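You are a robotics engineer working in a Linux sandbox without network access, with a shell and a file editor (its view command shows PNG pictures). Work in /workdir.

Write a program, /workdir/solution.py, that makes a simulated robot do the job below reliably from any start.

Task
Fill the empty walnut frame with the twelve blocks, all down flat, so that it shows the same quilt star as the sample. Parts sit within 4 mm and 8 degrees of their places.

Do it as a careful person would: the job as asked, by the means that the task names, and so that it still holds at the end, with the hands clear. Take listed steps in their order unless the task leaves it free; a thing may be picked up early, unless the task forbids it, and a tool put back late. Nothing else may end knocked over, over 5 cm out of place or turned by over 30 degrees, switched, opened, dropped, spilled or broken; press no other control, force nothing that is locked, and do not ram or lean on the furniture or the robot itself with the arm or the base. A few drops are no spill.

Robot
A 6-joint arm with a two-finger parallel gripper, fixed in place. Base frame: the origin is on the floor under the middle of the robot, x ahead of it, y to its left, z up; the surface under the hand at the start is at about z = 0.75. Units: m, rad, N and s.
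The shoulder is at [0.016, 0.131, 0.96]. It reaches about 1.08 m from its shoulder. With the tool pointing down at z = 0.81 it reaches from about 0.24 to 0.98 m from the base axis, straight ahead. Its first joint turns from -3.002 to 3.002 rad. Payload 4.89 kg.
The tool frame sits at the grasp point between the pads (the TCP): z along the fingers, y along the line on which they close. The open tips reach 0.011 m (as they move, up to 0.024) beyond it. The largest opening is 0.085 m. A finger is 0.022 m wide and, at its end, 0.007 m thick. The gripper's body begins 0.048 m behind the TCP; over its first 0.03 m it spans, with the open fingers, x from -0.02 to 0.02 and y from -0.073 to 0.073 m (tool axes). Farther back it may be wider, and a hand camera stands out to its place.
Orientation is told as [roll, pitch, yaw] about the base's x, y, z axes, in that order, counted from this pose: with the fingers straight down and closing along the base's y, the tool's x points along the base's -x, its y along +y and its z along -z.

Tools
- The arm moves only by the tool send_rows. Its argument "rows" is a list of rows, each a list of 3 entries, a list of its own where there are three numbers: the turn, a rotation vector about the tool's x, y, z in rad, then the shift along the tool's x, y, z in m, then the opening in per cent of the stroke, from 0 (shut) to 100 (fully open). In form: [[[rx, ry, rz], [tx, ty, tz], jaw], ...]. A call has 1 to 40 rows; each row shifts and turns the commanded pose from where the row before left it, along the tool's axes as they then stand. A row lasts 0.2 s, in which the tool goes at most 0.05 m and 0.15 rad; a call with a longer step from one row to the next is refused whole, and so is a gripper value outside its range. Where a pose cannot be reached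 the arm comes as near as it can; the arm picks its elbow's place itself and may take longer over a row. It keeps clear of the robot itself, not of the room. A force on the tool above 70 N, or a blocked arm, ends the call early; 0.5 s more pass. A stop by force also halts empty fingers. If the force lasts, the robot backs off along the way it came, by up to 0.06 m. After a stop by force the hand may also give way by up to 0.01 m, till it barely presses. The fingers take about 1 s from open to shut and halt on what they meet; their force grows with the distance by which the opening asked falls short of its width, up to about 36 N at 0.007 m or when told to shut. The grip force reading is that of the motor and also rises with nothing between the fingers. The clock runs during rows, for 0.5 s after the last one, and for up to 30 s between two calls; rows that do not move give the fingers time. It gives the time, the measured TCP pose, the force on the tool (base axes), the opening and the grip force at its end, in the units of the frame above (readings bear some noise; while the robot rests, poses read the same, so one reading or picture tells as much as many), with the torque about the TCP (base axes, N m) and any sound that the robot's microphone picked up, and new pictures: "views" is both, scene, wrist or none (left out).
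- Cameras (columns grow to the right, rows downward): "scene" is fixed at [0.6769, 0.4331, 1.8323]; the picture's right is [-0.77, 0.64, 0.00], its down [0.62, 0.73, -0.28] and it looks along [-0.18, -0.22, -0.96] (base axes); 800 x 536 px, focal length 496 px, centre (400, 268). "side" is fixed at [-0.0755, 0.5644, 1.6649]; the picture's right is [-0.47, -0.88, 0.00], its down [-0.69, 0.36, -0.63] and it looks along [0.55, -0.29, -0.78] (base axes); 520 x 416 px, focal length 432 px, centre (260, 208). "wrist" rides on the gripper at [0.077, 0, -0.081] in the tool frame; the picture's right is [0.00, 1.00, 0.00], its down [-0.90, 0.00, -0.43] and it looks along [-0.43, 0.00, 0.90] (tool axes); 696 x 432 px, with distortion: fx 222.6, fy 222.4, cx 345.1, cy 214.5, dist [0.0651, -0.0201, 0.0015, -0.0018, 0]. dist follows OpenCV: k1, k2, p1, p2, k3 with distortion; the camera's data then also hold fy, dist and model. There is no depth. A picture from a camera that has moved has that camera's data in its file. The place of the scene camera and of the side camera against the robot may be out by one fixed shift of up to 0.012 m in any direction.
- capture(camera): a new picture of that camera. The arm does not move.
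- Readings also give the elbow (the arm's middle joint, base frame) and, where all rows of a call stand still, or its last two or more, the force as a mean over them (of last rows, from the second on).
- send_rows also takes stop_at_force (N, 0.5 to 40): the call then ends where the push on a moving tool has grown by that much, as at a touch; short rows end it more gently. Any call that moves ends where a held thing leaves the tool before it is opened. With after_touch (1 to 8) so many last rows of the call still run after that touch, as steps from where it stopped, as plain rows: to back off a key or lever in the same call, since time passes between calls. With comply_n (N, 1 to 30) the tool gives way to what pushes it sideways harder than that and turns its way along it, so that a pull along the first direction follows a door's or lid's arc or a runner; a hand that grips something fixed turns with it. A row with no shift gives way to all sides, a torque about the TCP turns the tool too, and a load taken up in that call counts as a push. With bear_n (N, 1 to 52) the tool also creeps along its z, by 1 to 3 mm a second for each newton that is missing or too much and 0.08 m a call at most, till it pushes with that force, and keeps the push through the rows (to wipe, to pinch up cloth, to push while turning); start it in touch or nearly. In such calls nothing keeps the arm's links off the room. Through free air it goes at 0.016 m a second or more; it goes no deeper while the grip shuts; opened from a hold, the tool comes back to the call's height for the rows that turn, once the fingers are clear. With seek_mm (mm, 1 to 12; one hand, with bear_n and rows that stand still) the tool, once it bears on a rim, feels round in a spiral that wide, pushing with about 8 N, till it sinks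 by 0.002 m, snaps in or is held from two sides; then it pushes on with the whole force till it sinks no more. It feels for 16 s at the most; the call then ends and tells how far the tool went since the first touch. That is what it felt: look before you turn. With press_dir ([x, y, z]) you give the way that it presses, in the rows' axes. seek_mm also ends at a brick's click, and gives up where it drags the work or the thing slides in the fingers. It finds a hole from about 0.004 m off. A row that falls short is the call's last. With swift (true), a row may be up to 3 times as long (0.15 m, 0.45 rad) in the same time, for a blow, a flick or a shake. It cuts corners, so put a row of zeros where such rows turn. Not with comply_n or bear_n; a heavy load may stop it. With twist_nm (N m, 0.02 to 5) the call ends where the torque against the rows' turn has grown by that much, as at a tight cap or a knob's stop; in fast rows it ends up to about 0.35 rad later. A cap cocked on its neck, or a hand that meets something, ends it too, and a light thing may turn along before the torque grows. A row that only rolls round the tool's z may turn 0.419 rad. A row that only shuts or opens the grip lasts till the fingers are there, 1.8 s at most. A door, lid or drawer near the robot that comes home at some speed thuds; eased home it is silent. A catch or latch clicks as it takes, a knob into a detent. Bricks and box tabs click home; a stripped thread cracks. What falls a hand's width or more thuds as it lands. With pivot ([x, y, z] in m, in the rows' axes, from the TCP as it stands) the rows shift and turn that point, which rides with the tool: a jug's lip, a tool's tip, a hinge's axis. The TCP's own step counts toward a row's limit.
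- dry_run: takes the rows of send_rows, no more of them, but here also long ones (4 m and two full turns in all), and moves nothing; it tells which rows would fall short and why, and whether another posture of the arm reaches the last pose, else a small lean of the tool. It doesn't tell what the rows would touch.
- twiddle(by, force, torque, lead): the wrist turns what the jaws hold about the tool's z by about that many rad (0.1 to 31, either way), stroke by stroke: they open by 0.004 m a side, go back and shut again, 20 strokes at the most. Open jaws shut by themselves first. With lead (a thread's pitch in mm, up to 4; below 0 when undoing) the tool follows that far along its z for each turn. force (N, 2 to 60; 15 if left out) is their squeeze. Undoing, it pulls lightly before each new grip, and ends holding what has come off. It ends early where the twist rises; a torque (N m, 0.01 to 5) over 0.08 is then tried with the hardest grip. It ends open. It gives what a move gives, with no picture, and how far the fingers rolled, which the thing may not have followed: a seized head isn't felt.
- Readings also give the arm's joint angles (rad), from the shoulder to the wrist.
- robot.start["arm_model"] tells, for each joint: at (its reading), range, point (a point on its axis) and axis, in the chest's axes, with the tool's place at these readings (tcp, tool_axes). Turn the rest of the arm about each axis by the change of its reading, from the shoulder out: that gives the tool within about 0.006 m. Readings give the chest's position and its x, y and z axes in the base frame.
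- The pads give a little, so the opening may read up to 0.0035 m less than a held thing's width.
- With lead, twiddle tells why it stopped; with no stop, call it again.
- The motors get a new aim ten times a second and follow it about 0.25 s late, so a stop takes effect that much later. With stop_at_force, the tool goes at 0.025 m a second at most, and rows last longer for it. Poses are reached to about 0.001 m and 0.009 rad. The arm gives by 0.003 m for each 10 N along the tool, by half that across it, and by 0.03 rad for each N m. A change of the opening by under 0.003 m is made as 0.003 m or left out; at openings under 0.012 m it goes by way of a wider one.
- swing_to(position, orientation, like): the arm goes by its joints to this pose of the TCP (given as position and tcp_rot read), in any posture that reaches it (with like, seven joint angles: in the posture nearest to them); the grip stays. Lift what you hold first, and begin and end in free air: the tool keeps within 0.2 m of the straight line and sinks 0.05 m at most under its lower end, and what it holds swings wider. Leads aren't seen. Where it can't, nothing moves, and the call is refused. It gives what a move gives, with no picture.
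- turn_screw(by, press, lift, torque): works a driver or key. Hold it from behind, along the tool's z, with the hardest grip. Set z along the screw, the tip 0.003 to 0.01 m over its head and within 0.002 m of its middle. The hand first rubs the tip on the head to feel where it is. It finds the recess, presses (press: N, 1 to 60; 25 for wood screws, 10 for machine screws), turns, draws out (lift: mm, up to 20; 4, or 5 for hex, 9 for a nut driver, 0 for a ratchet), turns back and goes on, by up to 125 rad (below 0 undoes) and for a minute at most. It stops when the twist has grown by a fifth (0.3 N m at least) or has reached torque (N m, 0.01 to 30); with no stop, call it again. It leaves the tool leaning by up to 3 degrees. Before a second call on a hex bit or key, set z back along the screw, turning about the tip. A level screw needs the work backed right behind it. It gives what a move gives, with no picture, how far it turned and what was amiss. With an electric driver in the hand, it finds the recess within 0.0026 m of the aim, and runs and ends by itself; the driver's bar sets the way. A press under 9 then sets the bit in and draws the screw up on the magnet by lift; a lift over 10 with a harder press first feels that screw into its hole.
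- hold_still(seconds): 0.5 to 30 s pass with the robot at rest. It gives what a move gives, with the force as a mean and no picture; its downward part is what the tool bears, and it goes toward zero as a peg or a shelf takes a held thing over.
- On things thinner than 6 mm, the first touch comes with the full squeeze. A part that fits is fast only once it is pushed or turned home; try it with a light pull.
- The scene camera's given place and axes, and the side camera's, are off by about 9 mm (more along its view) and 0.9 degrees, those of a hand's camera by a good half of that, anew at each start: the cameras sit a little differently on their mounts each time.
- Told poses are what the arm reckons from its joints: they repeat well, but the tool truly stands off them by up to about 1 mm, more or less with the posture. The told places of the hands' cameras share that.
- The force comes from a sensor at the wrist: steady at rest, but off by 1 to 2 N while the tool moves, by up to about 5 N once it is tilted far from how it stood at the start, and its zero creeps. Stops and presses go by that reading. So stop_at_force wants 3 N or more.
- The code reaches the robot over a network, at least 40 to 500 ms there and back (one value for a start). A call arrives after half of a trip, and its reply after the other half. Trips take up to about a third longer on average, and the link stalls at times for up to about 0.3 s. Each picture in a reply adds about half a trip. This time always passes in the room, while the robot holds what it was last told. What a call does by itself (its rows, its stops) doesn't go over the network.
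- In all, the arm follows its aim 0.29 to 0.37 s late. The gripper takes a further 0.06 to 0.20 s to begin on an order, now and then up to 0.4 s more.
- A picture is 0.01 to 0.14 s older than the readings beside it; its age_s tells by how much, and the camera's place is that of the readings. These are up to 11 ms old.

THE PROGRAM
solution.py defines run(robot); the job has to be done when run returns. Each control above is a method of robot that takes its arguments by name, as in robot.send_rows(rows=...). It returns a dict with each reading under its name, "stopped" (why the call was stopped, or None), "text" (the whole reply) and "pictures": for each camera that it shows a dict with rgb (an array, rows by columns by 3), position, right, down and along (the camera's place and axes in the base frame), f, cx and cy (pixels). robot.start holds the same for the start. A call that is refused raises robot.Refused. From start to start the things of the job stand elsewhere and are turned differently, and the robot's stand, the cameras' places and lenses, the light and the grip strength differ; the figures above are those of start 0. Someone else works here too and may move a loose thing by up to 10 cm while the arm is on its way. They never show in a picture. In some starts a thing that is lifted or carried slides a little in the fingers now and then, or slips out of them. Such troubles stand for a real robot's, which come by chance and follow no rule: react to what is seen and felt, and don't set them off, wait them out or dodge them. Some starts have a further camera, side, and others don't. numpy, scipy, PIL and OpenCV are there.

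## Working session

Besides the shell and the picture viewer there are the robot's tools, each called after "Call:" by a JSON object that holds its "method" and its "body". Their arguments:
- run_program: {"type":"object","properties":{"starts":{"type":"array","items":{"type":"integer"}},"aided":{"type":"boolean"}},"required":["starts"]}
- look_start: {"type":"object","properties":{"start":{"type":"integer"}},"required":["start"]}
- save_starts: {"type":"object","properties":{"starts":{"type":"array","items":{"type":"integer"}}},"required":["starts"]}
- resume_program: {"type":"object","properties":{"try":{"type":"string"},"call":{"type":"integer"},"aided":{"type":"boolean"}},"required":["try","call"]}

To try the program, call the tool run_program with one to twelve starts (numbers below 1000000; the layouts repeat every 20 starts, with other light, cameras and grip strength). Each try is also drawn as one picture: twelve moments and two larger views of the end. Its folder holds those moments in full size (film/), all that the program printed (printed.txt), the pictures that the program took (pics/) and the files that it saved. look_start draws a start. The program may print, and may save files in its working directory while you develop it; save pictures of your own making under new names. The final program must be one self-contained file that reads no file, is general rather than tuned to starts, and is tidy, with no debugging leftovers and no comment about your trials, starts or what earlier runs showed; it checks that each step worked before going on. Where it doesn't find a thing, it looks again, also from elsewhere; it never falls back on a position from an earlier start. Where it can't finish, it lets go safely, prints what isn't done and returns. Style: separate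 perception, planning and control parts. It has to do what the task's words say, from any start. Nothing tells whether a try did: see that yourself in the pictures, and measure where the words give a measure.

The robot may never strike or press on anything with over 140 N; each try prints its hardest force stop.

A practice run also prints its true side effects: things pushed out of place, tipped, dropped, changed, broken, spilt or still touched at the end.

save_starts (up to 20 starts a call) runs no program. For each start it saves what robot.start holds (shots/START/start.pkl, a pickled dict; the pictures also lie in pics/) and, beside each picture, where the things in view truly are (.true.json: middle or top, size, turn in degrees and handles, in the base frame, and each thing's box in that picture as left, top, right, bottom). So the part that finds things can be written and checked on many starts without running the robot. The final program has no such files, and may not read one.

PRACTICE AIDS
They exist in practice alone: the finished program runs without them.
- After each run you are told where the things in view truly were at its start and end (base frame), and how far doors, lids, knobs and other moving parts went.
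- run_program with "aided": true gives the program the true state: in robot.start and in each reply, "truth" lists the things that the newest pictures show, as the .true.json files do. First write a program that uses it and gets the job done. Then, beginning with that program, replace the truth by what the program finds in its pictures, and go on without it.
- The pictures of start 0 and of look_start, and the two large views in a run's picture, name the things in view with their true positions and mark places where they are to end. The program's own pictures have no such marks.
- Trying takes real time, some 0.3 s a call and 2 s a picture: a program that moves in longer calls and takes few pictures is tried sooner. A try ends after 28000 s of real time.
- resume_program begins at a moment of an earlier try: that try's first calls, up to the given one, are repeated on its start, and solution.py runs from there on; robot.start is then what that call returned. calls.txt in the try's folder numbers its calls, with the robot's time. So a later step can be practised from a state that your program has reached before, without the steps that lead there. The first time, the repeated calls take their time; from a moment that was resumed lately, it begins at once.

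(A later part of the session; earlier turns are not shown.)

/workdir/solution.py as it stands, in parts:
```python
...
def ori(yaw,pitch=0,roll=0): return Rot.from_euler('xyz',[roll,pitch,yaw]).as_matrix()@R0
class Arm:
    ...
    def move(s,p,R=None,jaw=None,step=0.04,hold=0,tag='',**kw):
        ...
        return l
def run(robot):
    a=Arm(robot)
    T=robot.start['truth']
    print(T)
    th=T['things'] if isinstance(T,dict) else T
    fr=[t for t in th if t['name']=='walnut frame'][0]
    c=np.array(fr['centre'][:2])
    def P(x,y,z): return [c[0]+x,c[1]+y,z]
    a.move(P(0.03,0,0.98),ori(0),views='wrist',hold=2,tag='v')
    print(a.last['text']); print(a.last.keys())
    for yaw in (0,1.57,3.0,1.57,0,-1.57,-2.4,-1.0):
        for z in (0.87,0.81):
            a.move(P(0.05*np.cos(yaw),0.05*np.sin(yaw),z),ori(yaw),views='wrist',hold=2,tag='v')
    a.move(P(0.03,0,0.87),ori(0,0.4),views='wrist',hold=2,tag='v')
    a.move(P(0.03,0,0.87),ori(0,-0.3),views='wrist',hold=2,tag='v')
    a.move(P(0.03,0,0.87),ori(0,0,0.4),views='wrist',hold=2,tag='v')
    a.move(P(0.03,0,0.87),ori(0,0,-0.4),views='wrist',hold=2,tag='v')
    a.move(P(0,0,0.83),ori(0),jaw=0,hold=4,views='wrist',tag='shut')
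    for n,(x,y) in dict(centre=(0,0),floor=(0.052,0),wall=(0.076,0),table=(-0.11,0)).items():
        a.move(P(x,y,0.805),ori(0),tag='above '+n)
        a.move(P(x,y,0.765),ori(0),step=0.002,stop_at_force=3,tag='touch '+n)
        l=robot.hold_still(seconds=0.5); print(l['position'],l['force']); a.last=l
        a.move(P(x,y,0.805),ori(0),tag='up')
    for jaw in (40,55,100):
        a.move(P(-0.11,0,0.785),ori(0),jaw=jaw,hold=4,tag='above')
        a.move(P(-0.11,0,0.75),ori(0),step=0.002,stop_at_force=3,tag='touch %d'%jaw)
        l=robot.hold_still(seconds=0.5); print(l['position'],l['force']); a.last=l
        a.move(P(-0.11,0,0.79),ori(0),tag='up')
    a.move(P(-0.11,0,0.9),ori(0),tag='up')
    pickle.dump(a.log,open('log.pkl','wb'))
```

```bash
cd /workdir; ls runs/002_start0 runs/002_start0/pics | head -70; cut -c1-330 runs/002_start0/printed.txt | tail -n +2
```

```text
runs/002_start0:
calls.txt
film
film.png
log.pkl
pics
printed.txt
solution.py

runs/002_start0/pics:
000_scene.json
000_scene.png
000_side.json
000_side.png
000_wrist.json
000_wrist.png
001_wrist.json
001_wrist.png
002_wrist.json
002_wrist.png
003_wrist.json
003_wrist.png
005_wrist.json
005_wrist.png
006_wrist.json
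006_wrist.png
008_wrist.json
008_wrist.png
009_wrist.json
009_wrist.png
011_wrist.json
011_wrist.png
012_wrist.json
012_wrist.png
014_wrist.json
014_wrist.png
015_wrist.json
015_wrist.png
017_wrist.json
017_wrist.png
018_wrist.json
018_wrist.png
020_wrist.json
020_wrist.png
021_wrist.json
021_wrist.png
022_wrist.json
022_wrist.png
024_wrist.json
024_wrist.png
025_wrist.json
025_wrist.png
027_wrist.json
027_wrist.png
028_wrist.json
028_wrist.png
030_wrist.json
030_wrist.png
031_wrist.json
031_wrist.png
v err mm [ 0.1 -0.4 -0.5] rot err [ 0.    -0.002  0.   ] pos [0.6101, 0.2296, 0.9795] F [-0.6, 0.0, 0.2] w 0.0852 0.0 None t 2.5 q [0.169, 0.279, 0.0, 1.677, 1.957, 1.571, 0.169]
time: 2.5
position: [0.6101, 0.2296, 0.9795]
tcp_rot: [0.0, -0.002, 0.0]
force: [-0.6, 0.0, 0.2]
mean force: [0.55, 0.13, 0.25]
torque: [-0.02, -0.08, -0.01]
gripper_width: 0.0852
grip_force: 0.0
joint angles: [0.169, 0.279, 0.0, 1.677, 1.957, 1.571, 0.169]
elbow: [0.1739, 0.0269, 1.3689]
joints allow a turn about the tool's z of: [2.793, -3.142]
chest position: [0.0001, 0.0001, 0.96]
chest axes: [[1.0, 0.0, 0.0], [0.0, 1.0, 0.0], [0.0, 0.0, 1.0]]
dict_keys(['stopped', 'text', 'time', 'position', 'tcp_rot', 'force', 'mean force', 'torque', 'gripper_width', 'grip_force', 'joint angles', 'elbow', "joints allow a turn about the tool's z of", 'chest position', 'chest axes', 'truth', 'pictures'])
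v err mm [-0.5  0.3  0.4] rot err [-0.     0.001  0.002] pos [0.6295, 0.2303, 0.8704] F [-0.1, -0.2, 0.1] w 0.0852 0.0 None t 4.9 q [0.164, 0.445, 0.0, 1.754, 2.197, 1.571, 0.166]
v err mm [ 0.7 -0.4  0.2] rot err [0.    0.001 0.   ] pos [0.6307, 0.2296, 0.8102] F [0.0, 0.0, 0.4] w 0.0852 0.0 None t 7.0 q [0.164, 0.539, 0.0, 1.798, 2.335, 1.571, 0.164]
v err mm [-0.74 -0.1   0.  ] rot err [ 0.    -0.004  0.001] pos [0.5793, 0.2799, 0.87] F [0.1, -0.3, -0.1] w 0.0852 0.0 None t 11.1 q [0.264, 0.396, 0.0, 1.833, 2.231, 1.567, -1.306]
v err mm [-0.14 -0.2  -0.4 ] rot err [-0.005  0.003  0.001] pos [0.5799, 0.2798, 0.8096] F [-0.2, -0.1, 0.2] w 0.0852 0.0 None t 13.1 q [0.265, 0.499, 0.0, 1.871, 2.365, 1.573, -1.304]
v err mm [ 0.5  -0.56  1.1 ] rot err [ 0.003  0.003 -0.002] pos [0.531, 0.2365, 0.8711] F [0.0, 0.4, -0.4] w 0.0852 0.2 None t 17.0 q [0.208, 0.267, 0.0, 2.019, 2.292, 1.569, -2.794]
v err mm [-0.    0.04 -0.9 ] rot err [-0.004  0.    -0.002] pos [0.5305, 0.2371, 0.8091] F [0.1, -0.4, 0.4] w 0.0852 0.0 None t 19.0 q [0.211, 0.387, 0.0, 2.065, 2.45, 1.574, -2.791]
v err mm [-0.24  0.    0.7 ] rot err [ 0.005 -0.002  0.004] pos [0.5798, 0.28, 0.8707] F [-0.2, -0.1, -0.3] w 0.0852 0.1 None t 22.9 q [0.265, 0.396, 0.0, 1.834, 2.236, 1.571, -1.3]
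v err mm [-1.14  0.   -0.4 ] rot err [ 0.     0.005 -0.004] pos [0.5789, 0.28, 0.8096] F [0.3, 0.0, -0.1] w 0.0852 0.1 None t 24.9 q [0.267, 0.496, 0.0, 1.876, 2.372, 1.576, -1.307]
v err mm [ 1.   0.  -0.5] rot err [-0.003  0.002  0.002] pos [0.631, 0.23, 0.8695] F [-0.1, 0.0, -0.2] w 0.0852 0.0 None t 28.9 q [0.162, 0.449, 0.0, 1.752, 2.201, 1.567, 0.164]
v err mm [-0.4 -0.4 -0.7] rot err [-0.003  0.002  0.   ] pos [0.6296, 0.2296, 0.8093] F [0.0, 0.2, 0.6] w 0.0852 0.0 None t 30.9 q [0.162, 0.539, 0.0, 1.801, 2.34, 1.567, 0.162]
v err mm [0.16 0.8  0.9 ] rot err [-0.002 -0.005  0.002] pos [0.5802, 0.1808, 0.8709] F [0.3, 0.5, -0.5] w 0.0852 0.0 None t 35.0 q [0.091, 0.318, 0.0, 1.948, 2.267, 1.576, 1.663]
v err mm [-0.04 -0.   -0.2 ] rot err [-0.003  0.002  0.003] pos [0.58, 0.18, 0.8098] F [-0.1, 0.0, 0.2] w 0.0852 0.2 None t 37.3 q [0.087, 0.424, 0.0, 2.0, 2.428, 1.569, 1.658]
v err mm [-0.13 -0.23 -0.1 ] rot err [ 0.002 -0.    -0.006] pos [0.543, 0.196, 0.8699] F [-0.4, 0.0, 0.2] w 0.0852 0.0 None t 40.1 q [0.126, 0.26, 0.0, 2.03, 2.29, 1.571, 2.52]
v err mm [0.67 0.07 0.6 ] rot err [0.    0.    0.004] pos [0.5438, 0.1963, 0.8106] F [-0.4, 0.0, 0.6] w 0.0852 0.1 None t 42.2 q [0.126, 0.375, 0.0, 2.079, 2.454, 1.569, 2.529]
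v err mm [-0.02 -0.43 -0.7 ] rot err [ 0.     0.002 -0.005] pos [0.607, 0.1875, 0.8693] F [-0.7, -0.2, 0.6] w 0.0852 0.1 None t 46.1 q [0.096, 0.375, 0.0, 1.868, 2.241, 1.569, 1.091]
v err mm [-0.62  0.47  0.4 ] rot err [ 0.002 -0.003  0.004] pos [0.6064, 0.1884, 0.8104] F [0.0, 0.2, 0.2] w 0.0852 0.0 None t 48.2 q [0.099, 0.475, 0.0, 1.915, 2.389, 1.576, 1.103]
v err mm [ 0.1 -0.9  0. ] rot err [-0.0031 -0.002  -0.0046] pos [0.6101, 0.2291, 0.87] F [-0.4, 0.5, 0.2] w 0.0852 0.0 None t 51.6 q [0.143, 0.578, 0.0, 1.485, 1.669, 1.513, 0.127]
v err mm [ 0.5  0.6 -0.2] rot err [0.0045 0.005  0.0048] pos [0.6105, 0.2306, 0.8698] F [0.2, -0.3, -0.6] w 0.0852 0.0 None t 54.3 q [0.195, 0.363, 0.0, 2.021, 2.672, 1.632, 0.192]
v err mm [-0.2 -0.1  0.6] rot err [ 0.002  -0.0028 -0.0012] pos [0.6098, 0.2299, 0.8706] F [1.0, 0.4, 0.9] w 0.0852 0.1 None t 56.7 q [0.003, 0.379, 0.0, 1.923, 2.307, 1.173, 0.005]
v err mm [-0.5  0.  -0.8] rot err [-0.001  -0.0008 -0.0018] pos [0.6095, 0.23, 0.8692] F [-0.2, -0.4, -0.9] w 0.0852 0.0 None t 59.6 q [0.321, 0.503, 0.0, 1.686, 2.056, 1.948, 0.344]
shut err mm [0.1 0.1 0.6] rot err [ 0.     0.003 -0.002] pos [0.5801, 0.2301, 0.8306] F [0.0, -0.1, -0.1] w 0.0 28.8 None t 62.2 q [0.178, 0.422, 0.0, 1.925, 2.344, 1.571, 0.176]
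above centre err mm [-0.2  0.  -0.5] rot err [-0.    -0.003 -0.002] pos [0.5798, 0.23, 0.8045] F [0.1, -0.1, 0.4] w 0.0 29.2 None t 63.7 q [0.178, 0.468, 0.0, 1.948, 2.417, 1.571, 0.176]
touch centre err mm [ 0.2  0.1 29. ] rot err [-0.    -0.005 -0.002] pos [0.5802, 0.2301, 0.794] F [0.2, 0.1, 0.3] w 0.0 28.0 stopped in row 8: the force on the tool changed by as much as was asked; the commanded pose now lies on the row's line, as far along as the tool got t 66.2 q [0.178, 0.489, 0.0, 1.953, 2.447, 1.571, 0.176]
[0.5803, 0.2302, 0.794] [0.2, 0.3, 0.1]
up err mm [ 0.2  0.1 -0.2] rot err [-0.     0.007  0.007] pos [0.5802, 0.2301, 0.8048] F [0.0, -0.1, -0.3] w 0.0 28.5 None t 68.8 q [0.178, 0.469, 0.0, 1.941, 2.403, 1.571, 0.185]
above floor err mm [-0.3 -0.1  0.1] rot err [-0.    -0.005 -0.005] pos [0.6317, 0.2299, 0.8051] F [0.3, 0.0, -0.5] w 0.0 28.5 None t 70.2 q [0.164, 0.55, 0.0, 1.801, 2.356, 1.573, 0.157]
touch floor err mm [-0.5 -0.3 21.1] rot err [-0.    -0.007 -0.005] pos [0.6315, 0.2297, 0.7861] F [-0.1, 0.3, 0.2] w 0.0 28.9 stopped in row 13: the force on the tool changed by as much as was asked; the commanded pose now lies on the row's line, as far along as the tool got t 73.7 q [0.164, 0.581, 0.0, 1.813, 2.402, 1.573, 0.15
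[0.6315, 0.2298, 0.7861] [0.0, 0.5, 0.2]
up err mm [1.  0.  0.2] rot err [0.002 0.004 0.003] pos [0.633, 0.23, 0.8052] F [-0.2, 0.1, -0.4] w 0.0 28.2 None t 76.4 q [0.162, 0.553, 0.0, 1.791, 2.34, 1.571, 0.166]
above wall err mm [-0.5 -0.2 -0.6] rot err [0.002 0.007 0.003] pos [0.6555, 0.2298, 0.8044] F [-0.6, -0.4, 0.0] w 0.0 28.8 None t 77.7 q [0.157, 0.593, 0.0, 1.723, 2.307, 1.571, 0.161]
touch wall err mm [-0.3 -0.2 28.9] rot err [-0.005 -0.     0.004] pos [0.6557, 0.2298, 0.7939] F [0.2, 0.0, 0.5] w 0.0 28.8 stopped in row 8: the force on the tool changed by as much as was asked; the commanded pose now lies on the row's line, as far along as the tool got t 80.2 q [0.155, 0.607, 0.0, 1.733, 2.342, 1.566, 0.159]
[0.6558, 0.2299, 0.7939] [0.4, 0.1, 0.5]
up err mm [-0.5  0.   0.4] rot err [-0.005  0.    -0.005] pos [0.6555, 0.23, 0.8054] F [0.3, 0.2, -0.5] w 0.0 28.3 None t 82.8 q [0.155, 0.588, 0.0, 1.73, 2.32, 1.566, 0.148]
above table err mm [ 0.1 -0.2 -0.4] rot err [ 0.007 -0.005 -0.005] pos [0.4701, 0.2298, 0.8046] F [0.1, 0.2, -0.1] w 0.0 27.6 None t 84.9 q [0.225, 0.297, 0.0, 2.231, 2.531, 1.578, 0.22]
touch table err mm [0.4 0.  8.9] rot err [0.002 0.004 0.004] pos [0.4704, 0.23, 0.7739] F [0.0, -0.1, 0.9] w 0.0 28.7 stopped in row 17: the force on the tool changed by as much as was asked; the commanded pose now lies on the row's line, as far along as the tool got t 89.3 q [0.222, 0.375, 0.0, 2.243, 2.613, 1.571, 0.225]
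[0.4704, 0.23, 0.7739] [-0.2, -0.1, 0.7]
up err mm [-0.5  0.   0.2] rot err [ 0.    -0.002  0.004] pos [0.4695, 0.23, 0.8052] F [-0.2, -0.3, -0.1] w 0.0 28.1 None t 92.0 q [0.222, 0.293, 0.0, 2.231, 2.527, 1.571, 0.225]
above err mm [ 0.1  0.1 -0.2] rot err [-0.    -0.002 -0.005] pos [0.4701, 0.2301, 0.7848] F [0.0, 0.0, 0.6] w 0.034 0.1 None t 94.1 q [0.222, 0.346, 0.0, 2.241, 2.588, 1.571, 0.216]
touch 40 err mm [-0.2  0.1 23.2] rot err [-0.    -0.002 -0.005] pos [0.4698, 0.2301, 0.7732] F [0.1, -0.1, 1.1] w 0.034 0.1 stopped in row 8: the force on the tool changed by as much as was asked; the commanded pose now lies on the row's line, as far along as the tool got t 96.7 q [0.223, 0.375, 0.0, 2.246, 2.623, 1.571, 0.216]
[0.4698, 0.2301, 0.7732] [0.4, -0.2, 0.7]
up err mm [ 0.7 -0.5  0.5] rot err [ 0.    -0.002  0.004] pos [0.4707, 0.2295, 0.7905] F [-0.1, -0.3, -0.1] w 0.034 0.1 None t 99.5 q [0.22, 0.332, 0.0, 2.238, 2.573, 1.571, 0.223]
above err mm [-0.4  0.1 -0.1] rot err [ 0.    -0.002  0.004] pos [0.4696, 0.2301, 0.7849] F [-0.1, 0.0, 0.3] w 0.0467 0.0 None t 101.6 q [0.223, 0.344, 0.0, 2.241, 2.588, 1.571, 0.225]
touch 55 err mm [-0.1  0.4 21.9] rot err [-0.005  0.005 -0.005] pos [0.4699, 0.2304, 0.7719] F [-0.6, 0.2, 0.9] w 0.0467 0.1 stopped in row 9: the force on the tool changed by as much as was asked; the commanded pose now lies on the row's line, as far along as the tool got t 104.3 q [0.22, 0.379, 0.0, 2.244, 2.62, 1.566, 0.213]
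[0.4699, 0.2303, 0.7719] [-0.2, 0.1, 0.8]
up err mm [-0.1  0.2  0.1] rot err [0.005 0.    0.003] pos [0.4699, 0.2302, 0.7901] F [0.1, 0.0, 0.0] w 0.0467 0.1 None t 107.0 q [0.225, 0.333, 0.0, 2.236, 2.569, 1.576, 0.229]
above err mm [ 0.4 -0.3 -0.4] rot err [ 0.    -0.002  0.004] pos [0.4704, 0.2297, 0.7846] F [0.0, 0.0, 0.4] w 0.0848 0.2 None t 109.0 q [0.222, 0.346, 0.0, 2.241, 2.59, 1.571, 0.225]
touch 100 err mm [ 0.3 -0.2 11. ] rot err [ 0.    -0.002  0.004] pos [0.4703, 0.2298, 0.761] F [-0.2, 0.1, 1.1] w 0.0848 0.7 stopped in row 14: the force on the tool changed by as much as was asked; the commanded pose now lies on the row's line, as far along as the tool got t 112.9 q [0.222, 0.408, 0.0, 2.251, 2.66, 1.571, 0.225
[0.4703, 0.2298, 0.761] [-0.1, -0.1, 0.8]
up err mm [-0.2  0.6  0.6] rot err [ 0.     0.005 -0.007] pos [0.4698, 0.2306, 0.7906] F [-0.4, -0.1, 0.3] w 0.0848 0.2 None t 115.6 q [0.222, 0.332, 0.0, 2.234, 2.562, 1.569, 0.216]
up err mm [-0.3 -0.6 -0.7] rot err [-0.002  0.002  0.004] pos [0.4697, 0.2294, 0.8993] F [-0.6, -0.1, -0.3] w 0.0848 0.0 None t 117.4 q [0.22, 0.098, 0.0, 2.136, 2.234, 1.569, 0.223]
```

```bash
cd /workdir; python3 -c "
import cv2,numpy as np
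L=[cv2.imread(f'runs/002_start0/pics/{n:03d}_wrist.png') for n in (2,3,6,31)]
cv2.imwrite('dev/c.png',np.vstack([np.hstack(L[:2]),np.hstack(L[2:])]))
"; head -30 runs/002_start0/calls.txt | cut -c1-200
```

```text
1 2.5 s send_rows
2 4.9 s send_rows
3 7.0 s send_rows
4 11.1 s send_rows
5 13.1 s send_rows
6 17.0 s send_rows
7 19.0 s send_rows
8 22.9 s send_rows
9 24.9 s send_rows
10 28.9 s send_rows
11 30.9 s send_rows
12 35.0 s send_rows
13 37.3 s send_rows
14 40.1 s send_rows
15 42.2 s send_rows
16 46.1 s send_rows
17 48.2 s send_rows
18 51.6 s send_rows
19 54.3 s send_rows
20 56.7 s send_rows
21 59.6 s send_rows
22 62.2 s send_rows
23 63.7 s send_rows
24 66.2 s send_rows
25 67.6 s hold_still
26 68.8 s send_rows
27 70.2 s send_rows
28 73.7 s send_rows
29 75.2 s hold_still
30 76.4 s send_rows
```

View /workdir/dev/c.png

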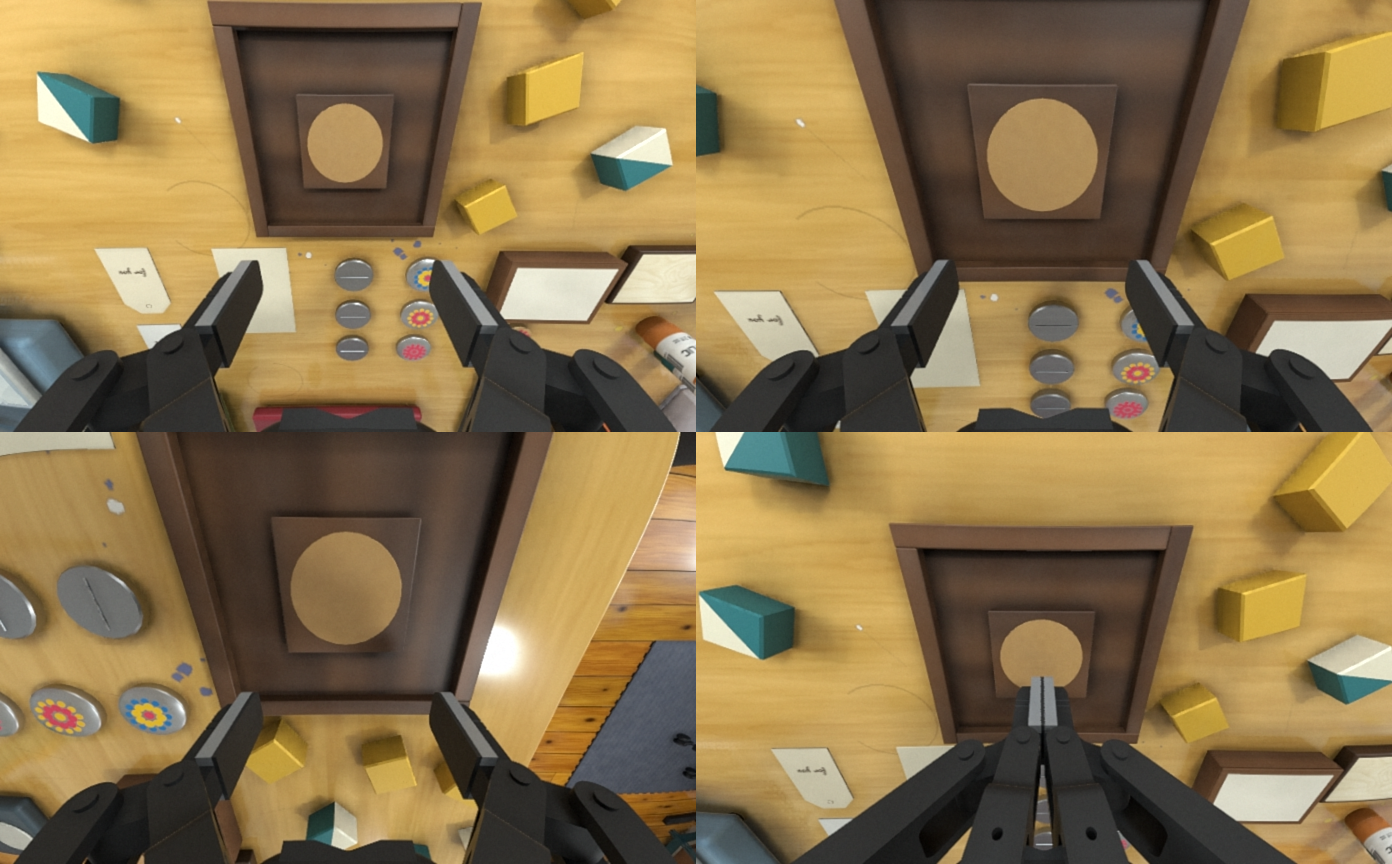

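```bash
cd /workdir; cat > dev/rect.py <<'E'
import pickle, numpy as np, cv2
from scipy.spatial.transform import Rotation as Rot
log=pickle.load(open('runs/002_start0/log.pkl','rb'))
V=[l for t,l in log if 'wrist' in l.get('pictures',{})]
def proj(P,c):
    Rm=np.array([c['right'],c['down'],c['along']]); q=(P-c['position'])@Rm.T
    x=q[...,0]/q[...,2];y=q[...,1]/q[...,2];k1,k2,p1,p2,k3=c['dist'];r2=x*x+y*y;k=1+k1*r2+k2*r2*r2
    return np.stack([c['f']*(x*k+2*p1*x*y+p2*(r2+2*x*x))+c['cx'],c['fy']*(y*k+p1*(r2+2*y*y)+2*p2*x*y)+c['cy']],-1)
g=(np.arange(800)-400)*0.00025
X,Y=np.meshgrid(g,g,indexing='ij')
out=[]
R0=np.diag([-1.,1,-1])
for i,l in enumerate(V):
    c=l['pictures']['wrist']
    Rt=Rot.from_euler('xyz',l['tcp_rot']).as_matrix()@R0
    print(i,np.round(Rt.T@(c['position']-np.array(l['position'])),4),np.round(Rt.T@c['along'],4),np.round(Rt.T@c['right'],4),c['age_s'])
for i in (1,3):
    c=V[i]['pictures']['wrist']
    P=np.stack([X+.58,Y+.23,X*0+.77],-1); uv=proj(P,c).astype(np.float32)
    im=cv2.remap(c['rgb'],uv[...,0],uv[...,1],cv2.INTER_CUBIC)
    im=(255*(im/255.)**0.6).astype(np.uint8)
    for k in range(0,800,40): cv2.line(im,(k,0),(k,10),(255,0,255)); cv2.line(im,(0,k),(10,k),(255,0,255))
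    out.append(im)
cv2.imwrite('dev/c.png',np.hstack(out)[...,::-1])
E
python3 dev/rect.py
```

```text
0 [ 0.0765 -0.0003 -0.0825] [-4.296e-01  6.000e-04  9.031e-01] [ 6.e-04  1.e+00 -4.e-04] 0.026
1 [ 0.0766 -0.0007 -0.0826] [-4.288e-01  6.000e-04  9.035e-01] [2.6e-03 1.0e+00 6.0e-04] 0.033
2 [ 0.0767 -0.0005 -0.0826] [-4.290e-01 -3.000e-04  9.033e-01] [6.e-04 1.e+00 6.e-04] 0.046
3 [ 0.0775 -0.0005 -0.0825] [-0.4295  0.0014  0.9031] [ 2.5e-03  1.0e+00 -2.0e-04] 0.029
4 [ 0.0773 -0.0005 -0.0826] [-4.300e-01  9.000e-04  9.028e-01] [ 1.6e-03  1.0e+00 -2.0e-04] 0.026
5 [ 0.077   0.0007 -0.0824] [-4.299e-01  1.000e-04  9.028e-01] [1.4e-03 1.0e+00 5.0e-04] 0.046
6 [ 0.0772  0.0002 -0.0825] [-4.305e-01 -1.000e-04  9.027e-01] [9.e-04 1.e+00 5.e-04] 0.05
7 [ 0.0771 -0.0004 -0.0821] [-4.295e-01  6.000e-04  9.031e-01] [ 8.e-04  1.e+00 -2.e-04] 0.023
8 [ 0.0774 -0.0006 -0.0827] [-4.301e-01  8.000e-04  9.029e-01] [0.002 1.    0.   ] 0.033
9 [ 0.0764 -0.0008 -0.0825] [-4.297e-01  9.000e-04  9.029e-01] [0.0019 1.     0.    ] 0.03
10 [ 0.0765 -0.0006 -0.0825] [-4.297e-01  4.000e-04  9.029e-01] [ 7.e-04  1.e+00 -1.e-04] 0.03
11 [ 0.0763  0.0004 -0.0824] [-4.298e-01 -2.000e-04  9.029e-01] [8.e-04 1.e+00 6.e-04] 0.027
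12 [ 0.0762  0.0003 -0.0825] [-4.306e-01  8.000e-04  9.025e-01] [2.3e-03 1.0e+00 1.0e-04] 0.02
13 [ 0.0768  0.0007 -0.0827] [-4.308e-01  4.000e-04  9.024e-01] [ 6.e-04  1.e+00 -1.e-04] 0.037
14 [ 0.0766  0.0008 -0.0826] [-4.300e-01  3.000e-04  9.029e-01] [2.4e-03 1.0e+00 7.0e-04] 0.027
15 [ 0.0765  0.0002 -0.0826] [-4.296e-01  3.000e-04  9.030e-01] [1.3e-03 1.0e+00 3.0e-04] 0.02
16 [ 0.0765 -0.0002 -0.082 ] [-4.313e-01  7.000e-04  9.022e-01] [ 0.0017  1.     -0.    ] 0.037
17 [ 0.0769 -0.0003 -0.0826] [-4.302e-01 -1.000e-04  9.027e-01] [0.0015 1.     0.001 ] 0.037
18 [ 0.0762 -0.0008 -0.082 ] [-4.296e-01  9.000e-04  9.030e-01] [ 1.4e-03  1.0e+00 -3.0e-04] 0.024
19 [ 0.0767 -0.0002 -0.0824] [-4.306e-01  4.000e-04  9.025e-01] [ 0.001  1.    -0.   ] 0.017
20 [ 0.0765 -0.0008 -0.0821] [-4.302e-01  7.000e-04  9.027e-01] [1.9e-03 1.0e+00 1.0e-04] 0.044
21 [ 0.0763 -0.0007 -0.0822] [-4.293e-01  4.000e-04  9.032e-01] [1.2e-03 1.0e+00 1.0e-04] 0.031
```

View /workdir/dev/c.png

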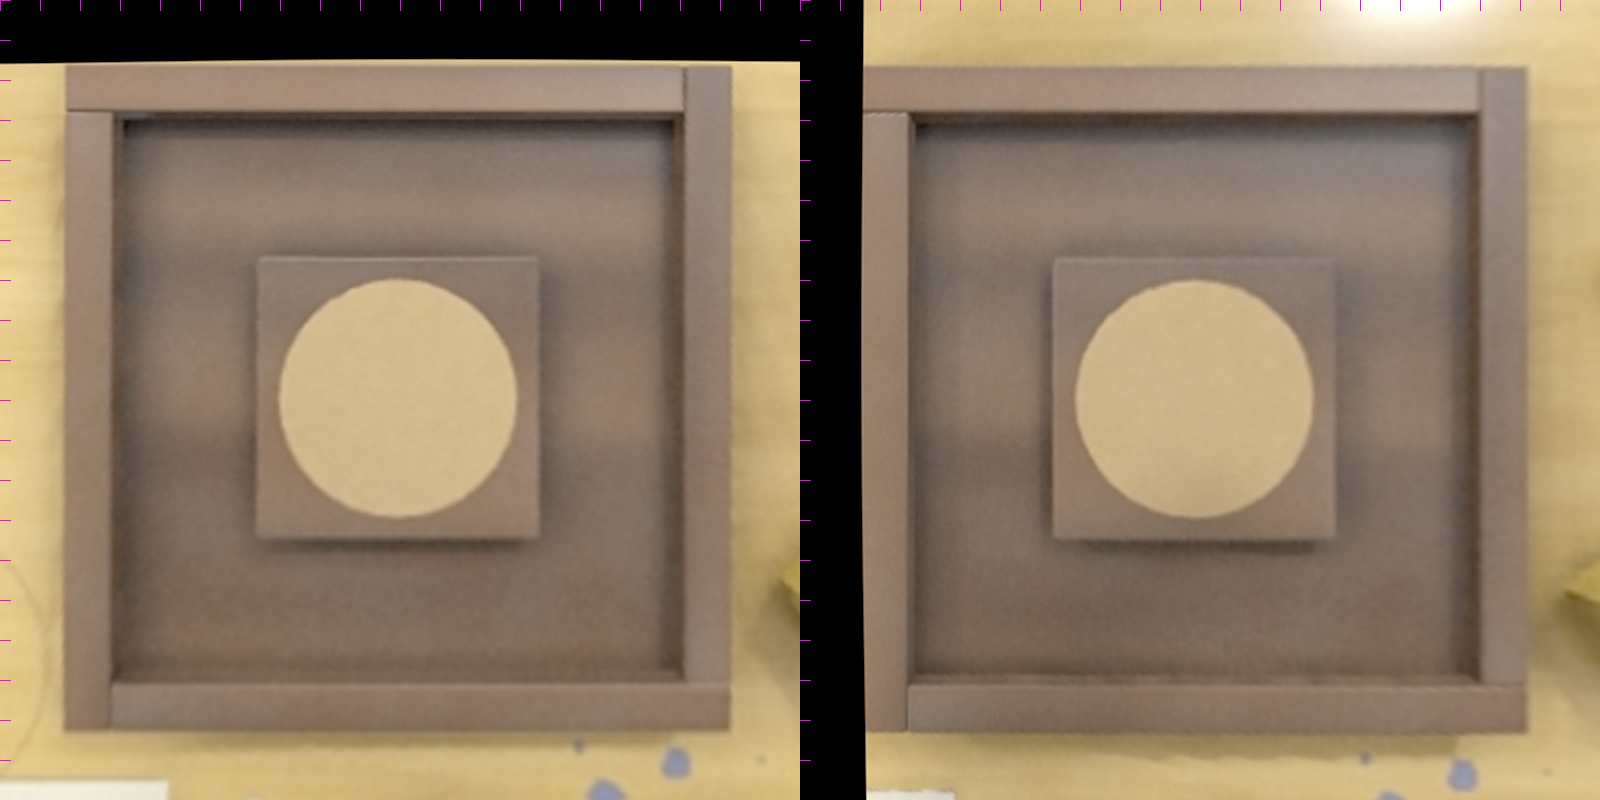

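```bash
cd /workdir; python3 - <<'E'
s=open('solution.py').read()
s=s[:s.index('def run(robot)')]
s+='''
def run(robot):
    a=Arm(robot)
    T=robot.start['truth']
    th=T['things'] if isinstance(T,dict) else T
    print(th[:3])
    fr=[t for t in th if t['name']=='walnut frame'][0]
    c=np.array(fr['centre'][:2])
    def P(x,y,z): return [c[0]+x,c[1]+y,z]
    a.move(P(0.0,0,0.85),ori(0),hold=2,tag='v')
    def raw(rv,t,n=1,tag=''):
        l=robot.send_rows(rows=[[rv,t,100]]*n); a.last=l
        print(tag,l['position'],l['tcp_rot'],l['joint angles'],l['time'])
    for i in range(3): raw([0,0,0],[0,0,0],tag='zero')
    for i in range(10): raw([0,0,0],[0.0003,0,0],tag='+x')
    for i in range(10): raw([0,0,0],[-0.0003,0,0],tag='-x')
    for i in range(10): raw([0,0,0],[0,0.0003,0],tag='+y')
    for i in range(10): raw([0,0,0],[0,-0.0003,0],tag='-y')
    for i in range(8): raw([0,0,0.002],[0,0,0],tag='+r')
    for i in range(8): raw([0,0,-0.002],[0,0,0],tag='-r')
    for i in range(12): raw([0,0,0],[0,0,0.002],tag='+z')
    raw([0,0,0],[0,0,-0.024],tag='back')
    for i in range(3):
        raw([0,0,0],[0,0.03,0],tag='far');raw([0,0,0],[0,-0.03,0],tag='back')
    for i in range(2): raw([0,0,0],[0,0,0],n=5,tag='zero')
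    for b in (th[3],th[4]):
        yaw=(np.radians(b['yaw'])+np.pi/4)%(np.pi/2)-np.pi/4
        x,y=b['centre'][:2]
        a.move([x,y,0.86],ori(yaw),jaw=55,hold=2,views='wrist',tag='above')
        a.move([x,y,0.81],ori(yaw),jaw=55,hold=2,views='wrist',tag='above')
        a.move([x,y,0.784],ori(yaw),step=0.01,hold=2,views='wrist',tag='at')
        a.move(a.p,jaw=30,hold=3,views='wrist',tag='grip')
        a.move([x,y,0.83],ori(yaw),step=0.02,hold=2,views='wrist',tag='lift')
        a.move(P(0.053,0.053,0.83),ori(0),hold=2,views='wrist',tag='hover')
        a.move(P(0.053,0.053,0.81),ori(0),hold=2,views='wrist',tag='hover')
        a.move(P(-0.053,0.053,0.81),ori(0),hold=2,views='wrist',tag='hover')
        a.move(P(0,0.053,0.81),ori(0),hold=2,views='wrist',tag='hover')
        a.move([x,y,0.83],ori(yaw),tag='back')
        a.move([x,y,0.78],ori(yaw),step=0.003,stop_at_force=3,tag='down')
        a.move(a.p,jaw=55,hold=3,tag='open')
        a.move([x,y,0.86],ori(yaw),tag='back')
    pickle.dump(a.log,open('log.pkl','wb'))
'''
open('solution.py','w').write(s)
E
```

```text
(no output)
```

Call:
{"method": "run_program", "body": {"starts": [1], "aided": true}}

```text
start 1: the program ran to its end; ended at 141 s after 107 calls; force stops 0; side effects: none; picture: runs/003_start1/film.png
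truly, at the start (base frame, m): walnut frame middle [0.634, 0.295, 0.76], turned -87.0 degrees; corner block middle [0.557, 0.429, 0.761], turned 29.0 degrees; star point block middle [0.634, 0.136, 0.761], turned -12.0 degrees; star point block middle [0.604, 0.067, 0.761], turned 56.0 degrees; corner block middle [0.502, 0.364, 0.761], turned -20.0 degrees; star point block middle [0.76, -0.036, 0.761], turned -107.0 degrees; star point block middle [0.628, -0.046, 0.761], turned 15.0 degrees; corner block middle [0.553, 0.003, 0.761], turned 96.0 degrees; star point block middle [0.669, 0.037, 0.761], turned 51.0 degrees; star point block middle [0.494, 0.437, 0.761], turned 93.0 degrees; corner block middle [0.656, 0.545, 0.761], turned 176.0 degrees; star point block middle [0.676, 0.466, 0.761], turned -38.0 degrees; star point block middle [0.52, 0.167, 0.761], turned 44.0 degrees
truly, at the end (base frame, m): walnut frame middle [0.634, 0.295, 0.76], turned -87.0 degrees; corner block middle [0.557, 0.429, 0.761], turned 29.0 degrees; star point block middle [0.634, 0.136, 0.761], turned -12.0 degrees; star point block middle [0.605, 0.067, 0.761], turned 57.0 degrees; corner block middle [0.502, 0.364, 0.761], turned -20.0 degrees; star point block middle [0.76, -0.036, 0.761], turned -107.0 degrees; star point block middle [0.628, -0.046, 0.761], turned 15.0 degrees; corner block middle [0.553, 0.003, 0.761], turned 96.0 degrees; star point block middle [0.669, 0.037, 0.761], turned 51.0 degrees; star point block middle [0.494, 0.437, 0.761], turned 93.0 degrees; corner block middle [0.656, 0.545, 0.761], turned 176.0 degrees; star point block middle [0.676, 0.466, 0.761], turned -38.0 degrees; star point block middle [0.52, 0.167, 0.761], turned 44.0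 degrees; badge front middle [0.77, 0.37, 0.754], turned -90.0 degrees; badge back middle [0.77, 0.29, 0.753], turned -90.0 degrees; gift box lid middle [0.78, 0.495, 0.76], turned -90.0 degrees
.9 0.5 0.2] rot err [-0.      0.004   0.0049] pos [0.5039, 0.3645, 0.8602] F [-0.7, -1.0, -1.0] w 0.0468 0.1 None t 116.7 q [0.45, 0.382, 0.0, 1.887, 2.267, 1.567, 0.805]
above err mm [ 0.  -0.4 -0.3] rot err [ 0.007   0.002  -0.0031] pos [0.502, 0.3636, 0.8097] F [-0.7, 0.2, 0.3] w 0.0468 0.1 None t 118.4 q [0.454, 0.466, 0.0, 1.927, 2.388, 1.574, 0.799]
at err mm [ 0.2 -0.5  0.1] rot err [-0.003   0.002  -0.0041] pos [0.5022, 0.3635, 0.7841] F [0.0, -0.8, 0.8] w 0.0468 0.0 None t 120.3 q [0.45, 0.513, 0.0, 1.946, 2.459, 1.567, 0.798]
grip err mm [0.  0.  0.3] rot err [0. 0. 0.] pos [0.5022, 0.3635, 0.7844] F [-1.3, 0.0, 0.9] w 0.0344 42.6 None t 122.7 q [0.45, 0.513, 0.0, 1.946, 2.459, 1.567, 0.798]
lift err mm [-0.3  0.3 -0.4] rot err [-0.003  -0.007   0.0049] pos [0.5017, 0.3643, 0.8296] F [0.5, -0.3, -0.8] w 0.0344 43.0 None t 124.6 q [0.454, 0.428, 0.0, 1.923, 2.36, 1.573, 0.808]
hover err mm [-0.3 -0.1 -0.8] rot err [ 0.003  0.005 -0.002] pos [0.6867, 0.3479, 0.8292] F [-0.9, -0.8, -0.1] w 0.0344 42.9 None t 126.9 q [0.319, 0.705, 0.0, 1.435, 2.135, 1.573, 0.318]
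hover err mm [0.3 0.2 0.2] rot err [-0.005 -0.005 -0.002] pos [0.6873, 0.3482, 0.8102] F [-0.6, -0.4, 0.0] w 0.0344 42.7 None t 128.5 q [0.318, 0.728, 0.0, 1.457, 2.192, 1.567, 0.318]
hover err mm [0.1 0.2 0.5] rot err [0.004 0.004 0.009] pos [0.5811, 0.3482, 0.8105] F [-0.4, -0.2, 0.0] w 0.0344 42.7 None t 130.4 q [0.374, 0.562, 0.0, 1.758, 2.316, 1.573, 0.382]
hover err mm [-0.2  0.3  0.5] rot err [ 0.004  0.004 -0.002] pos [0.6338, 0.3483, 0.8105] F [-0.5, 0.1, -0.6] w 0.0344 42.6 None t 132.1 q [0.346, 0.642, 0.0, 1.611, 2.25, 1.573, 0.344]
back err mm [ 0.1  0.  -1.1] rot err [-0.009  -0.007  -0.0051] pos [0.5021, 0.364, 0.8289] F [-0.4, -0.7, 0.0] w 0.0344 43.0 None t 133.9 q [0.452, 0.428, 0.0, 1.927, 2.367, 1.569, 0.794]
down err mm [ 0.4 -0.1  4.7] rot err [0.002  0.002  0.0019] pos [0.5024, 0.3639, 0.7847] F [0.4, -0.7, 1.3] w 0.034 42.5 stopped in row 17: the force on the tool changed by as much as was asked; the commanded pose now lies on the row's line, as far along as the tool got t 138.1 q [0.452, 0.515, 0.0, 1.939, 2.45, 1.571, 0.803]
open err mm [0. 0. 0.] rot err [0. 0. 0.] pos [0.5024, 0.3639, 0.7847] F [0.7, -0.5, 0.8] w 0.0468 0.0 None t 140.1 q [0.452, 0.515, 0.0, 1.939, 2.45, 1.571, 0.803]
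back err mm [ 0.2 -0.1  0. ] rot err [0.002  0.002  0.0019] pos [0.5022, 0.3639, 0.86] F [-0.8, -0.2, 0.1] w 0.0468 0.0 None t 141.3 q [0.452, 0.38, 0.0, 1.89, 2.269, 1.571, 0.803]
```

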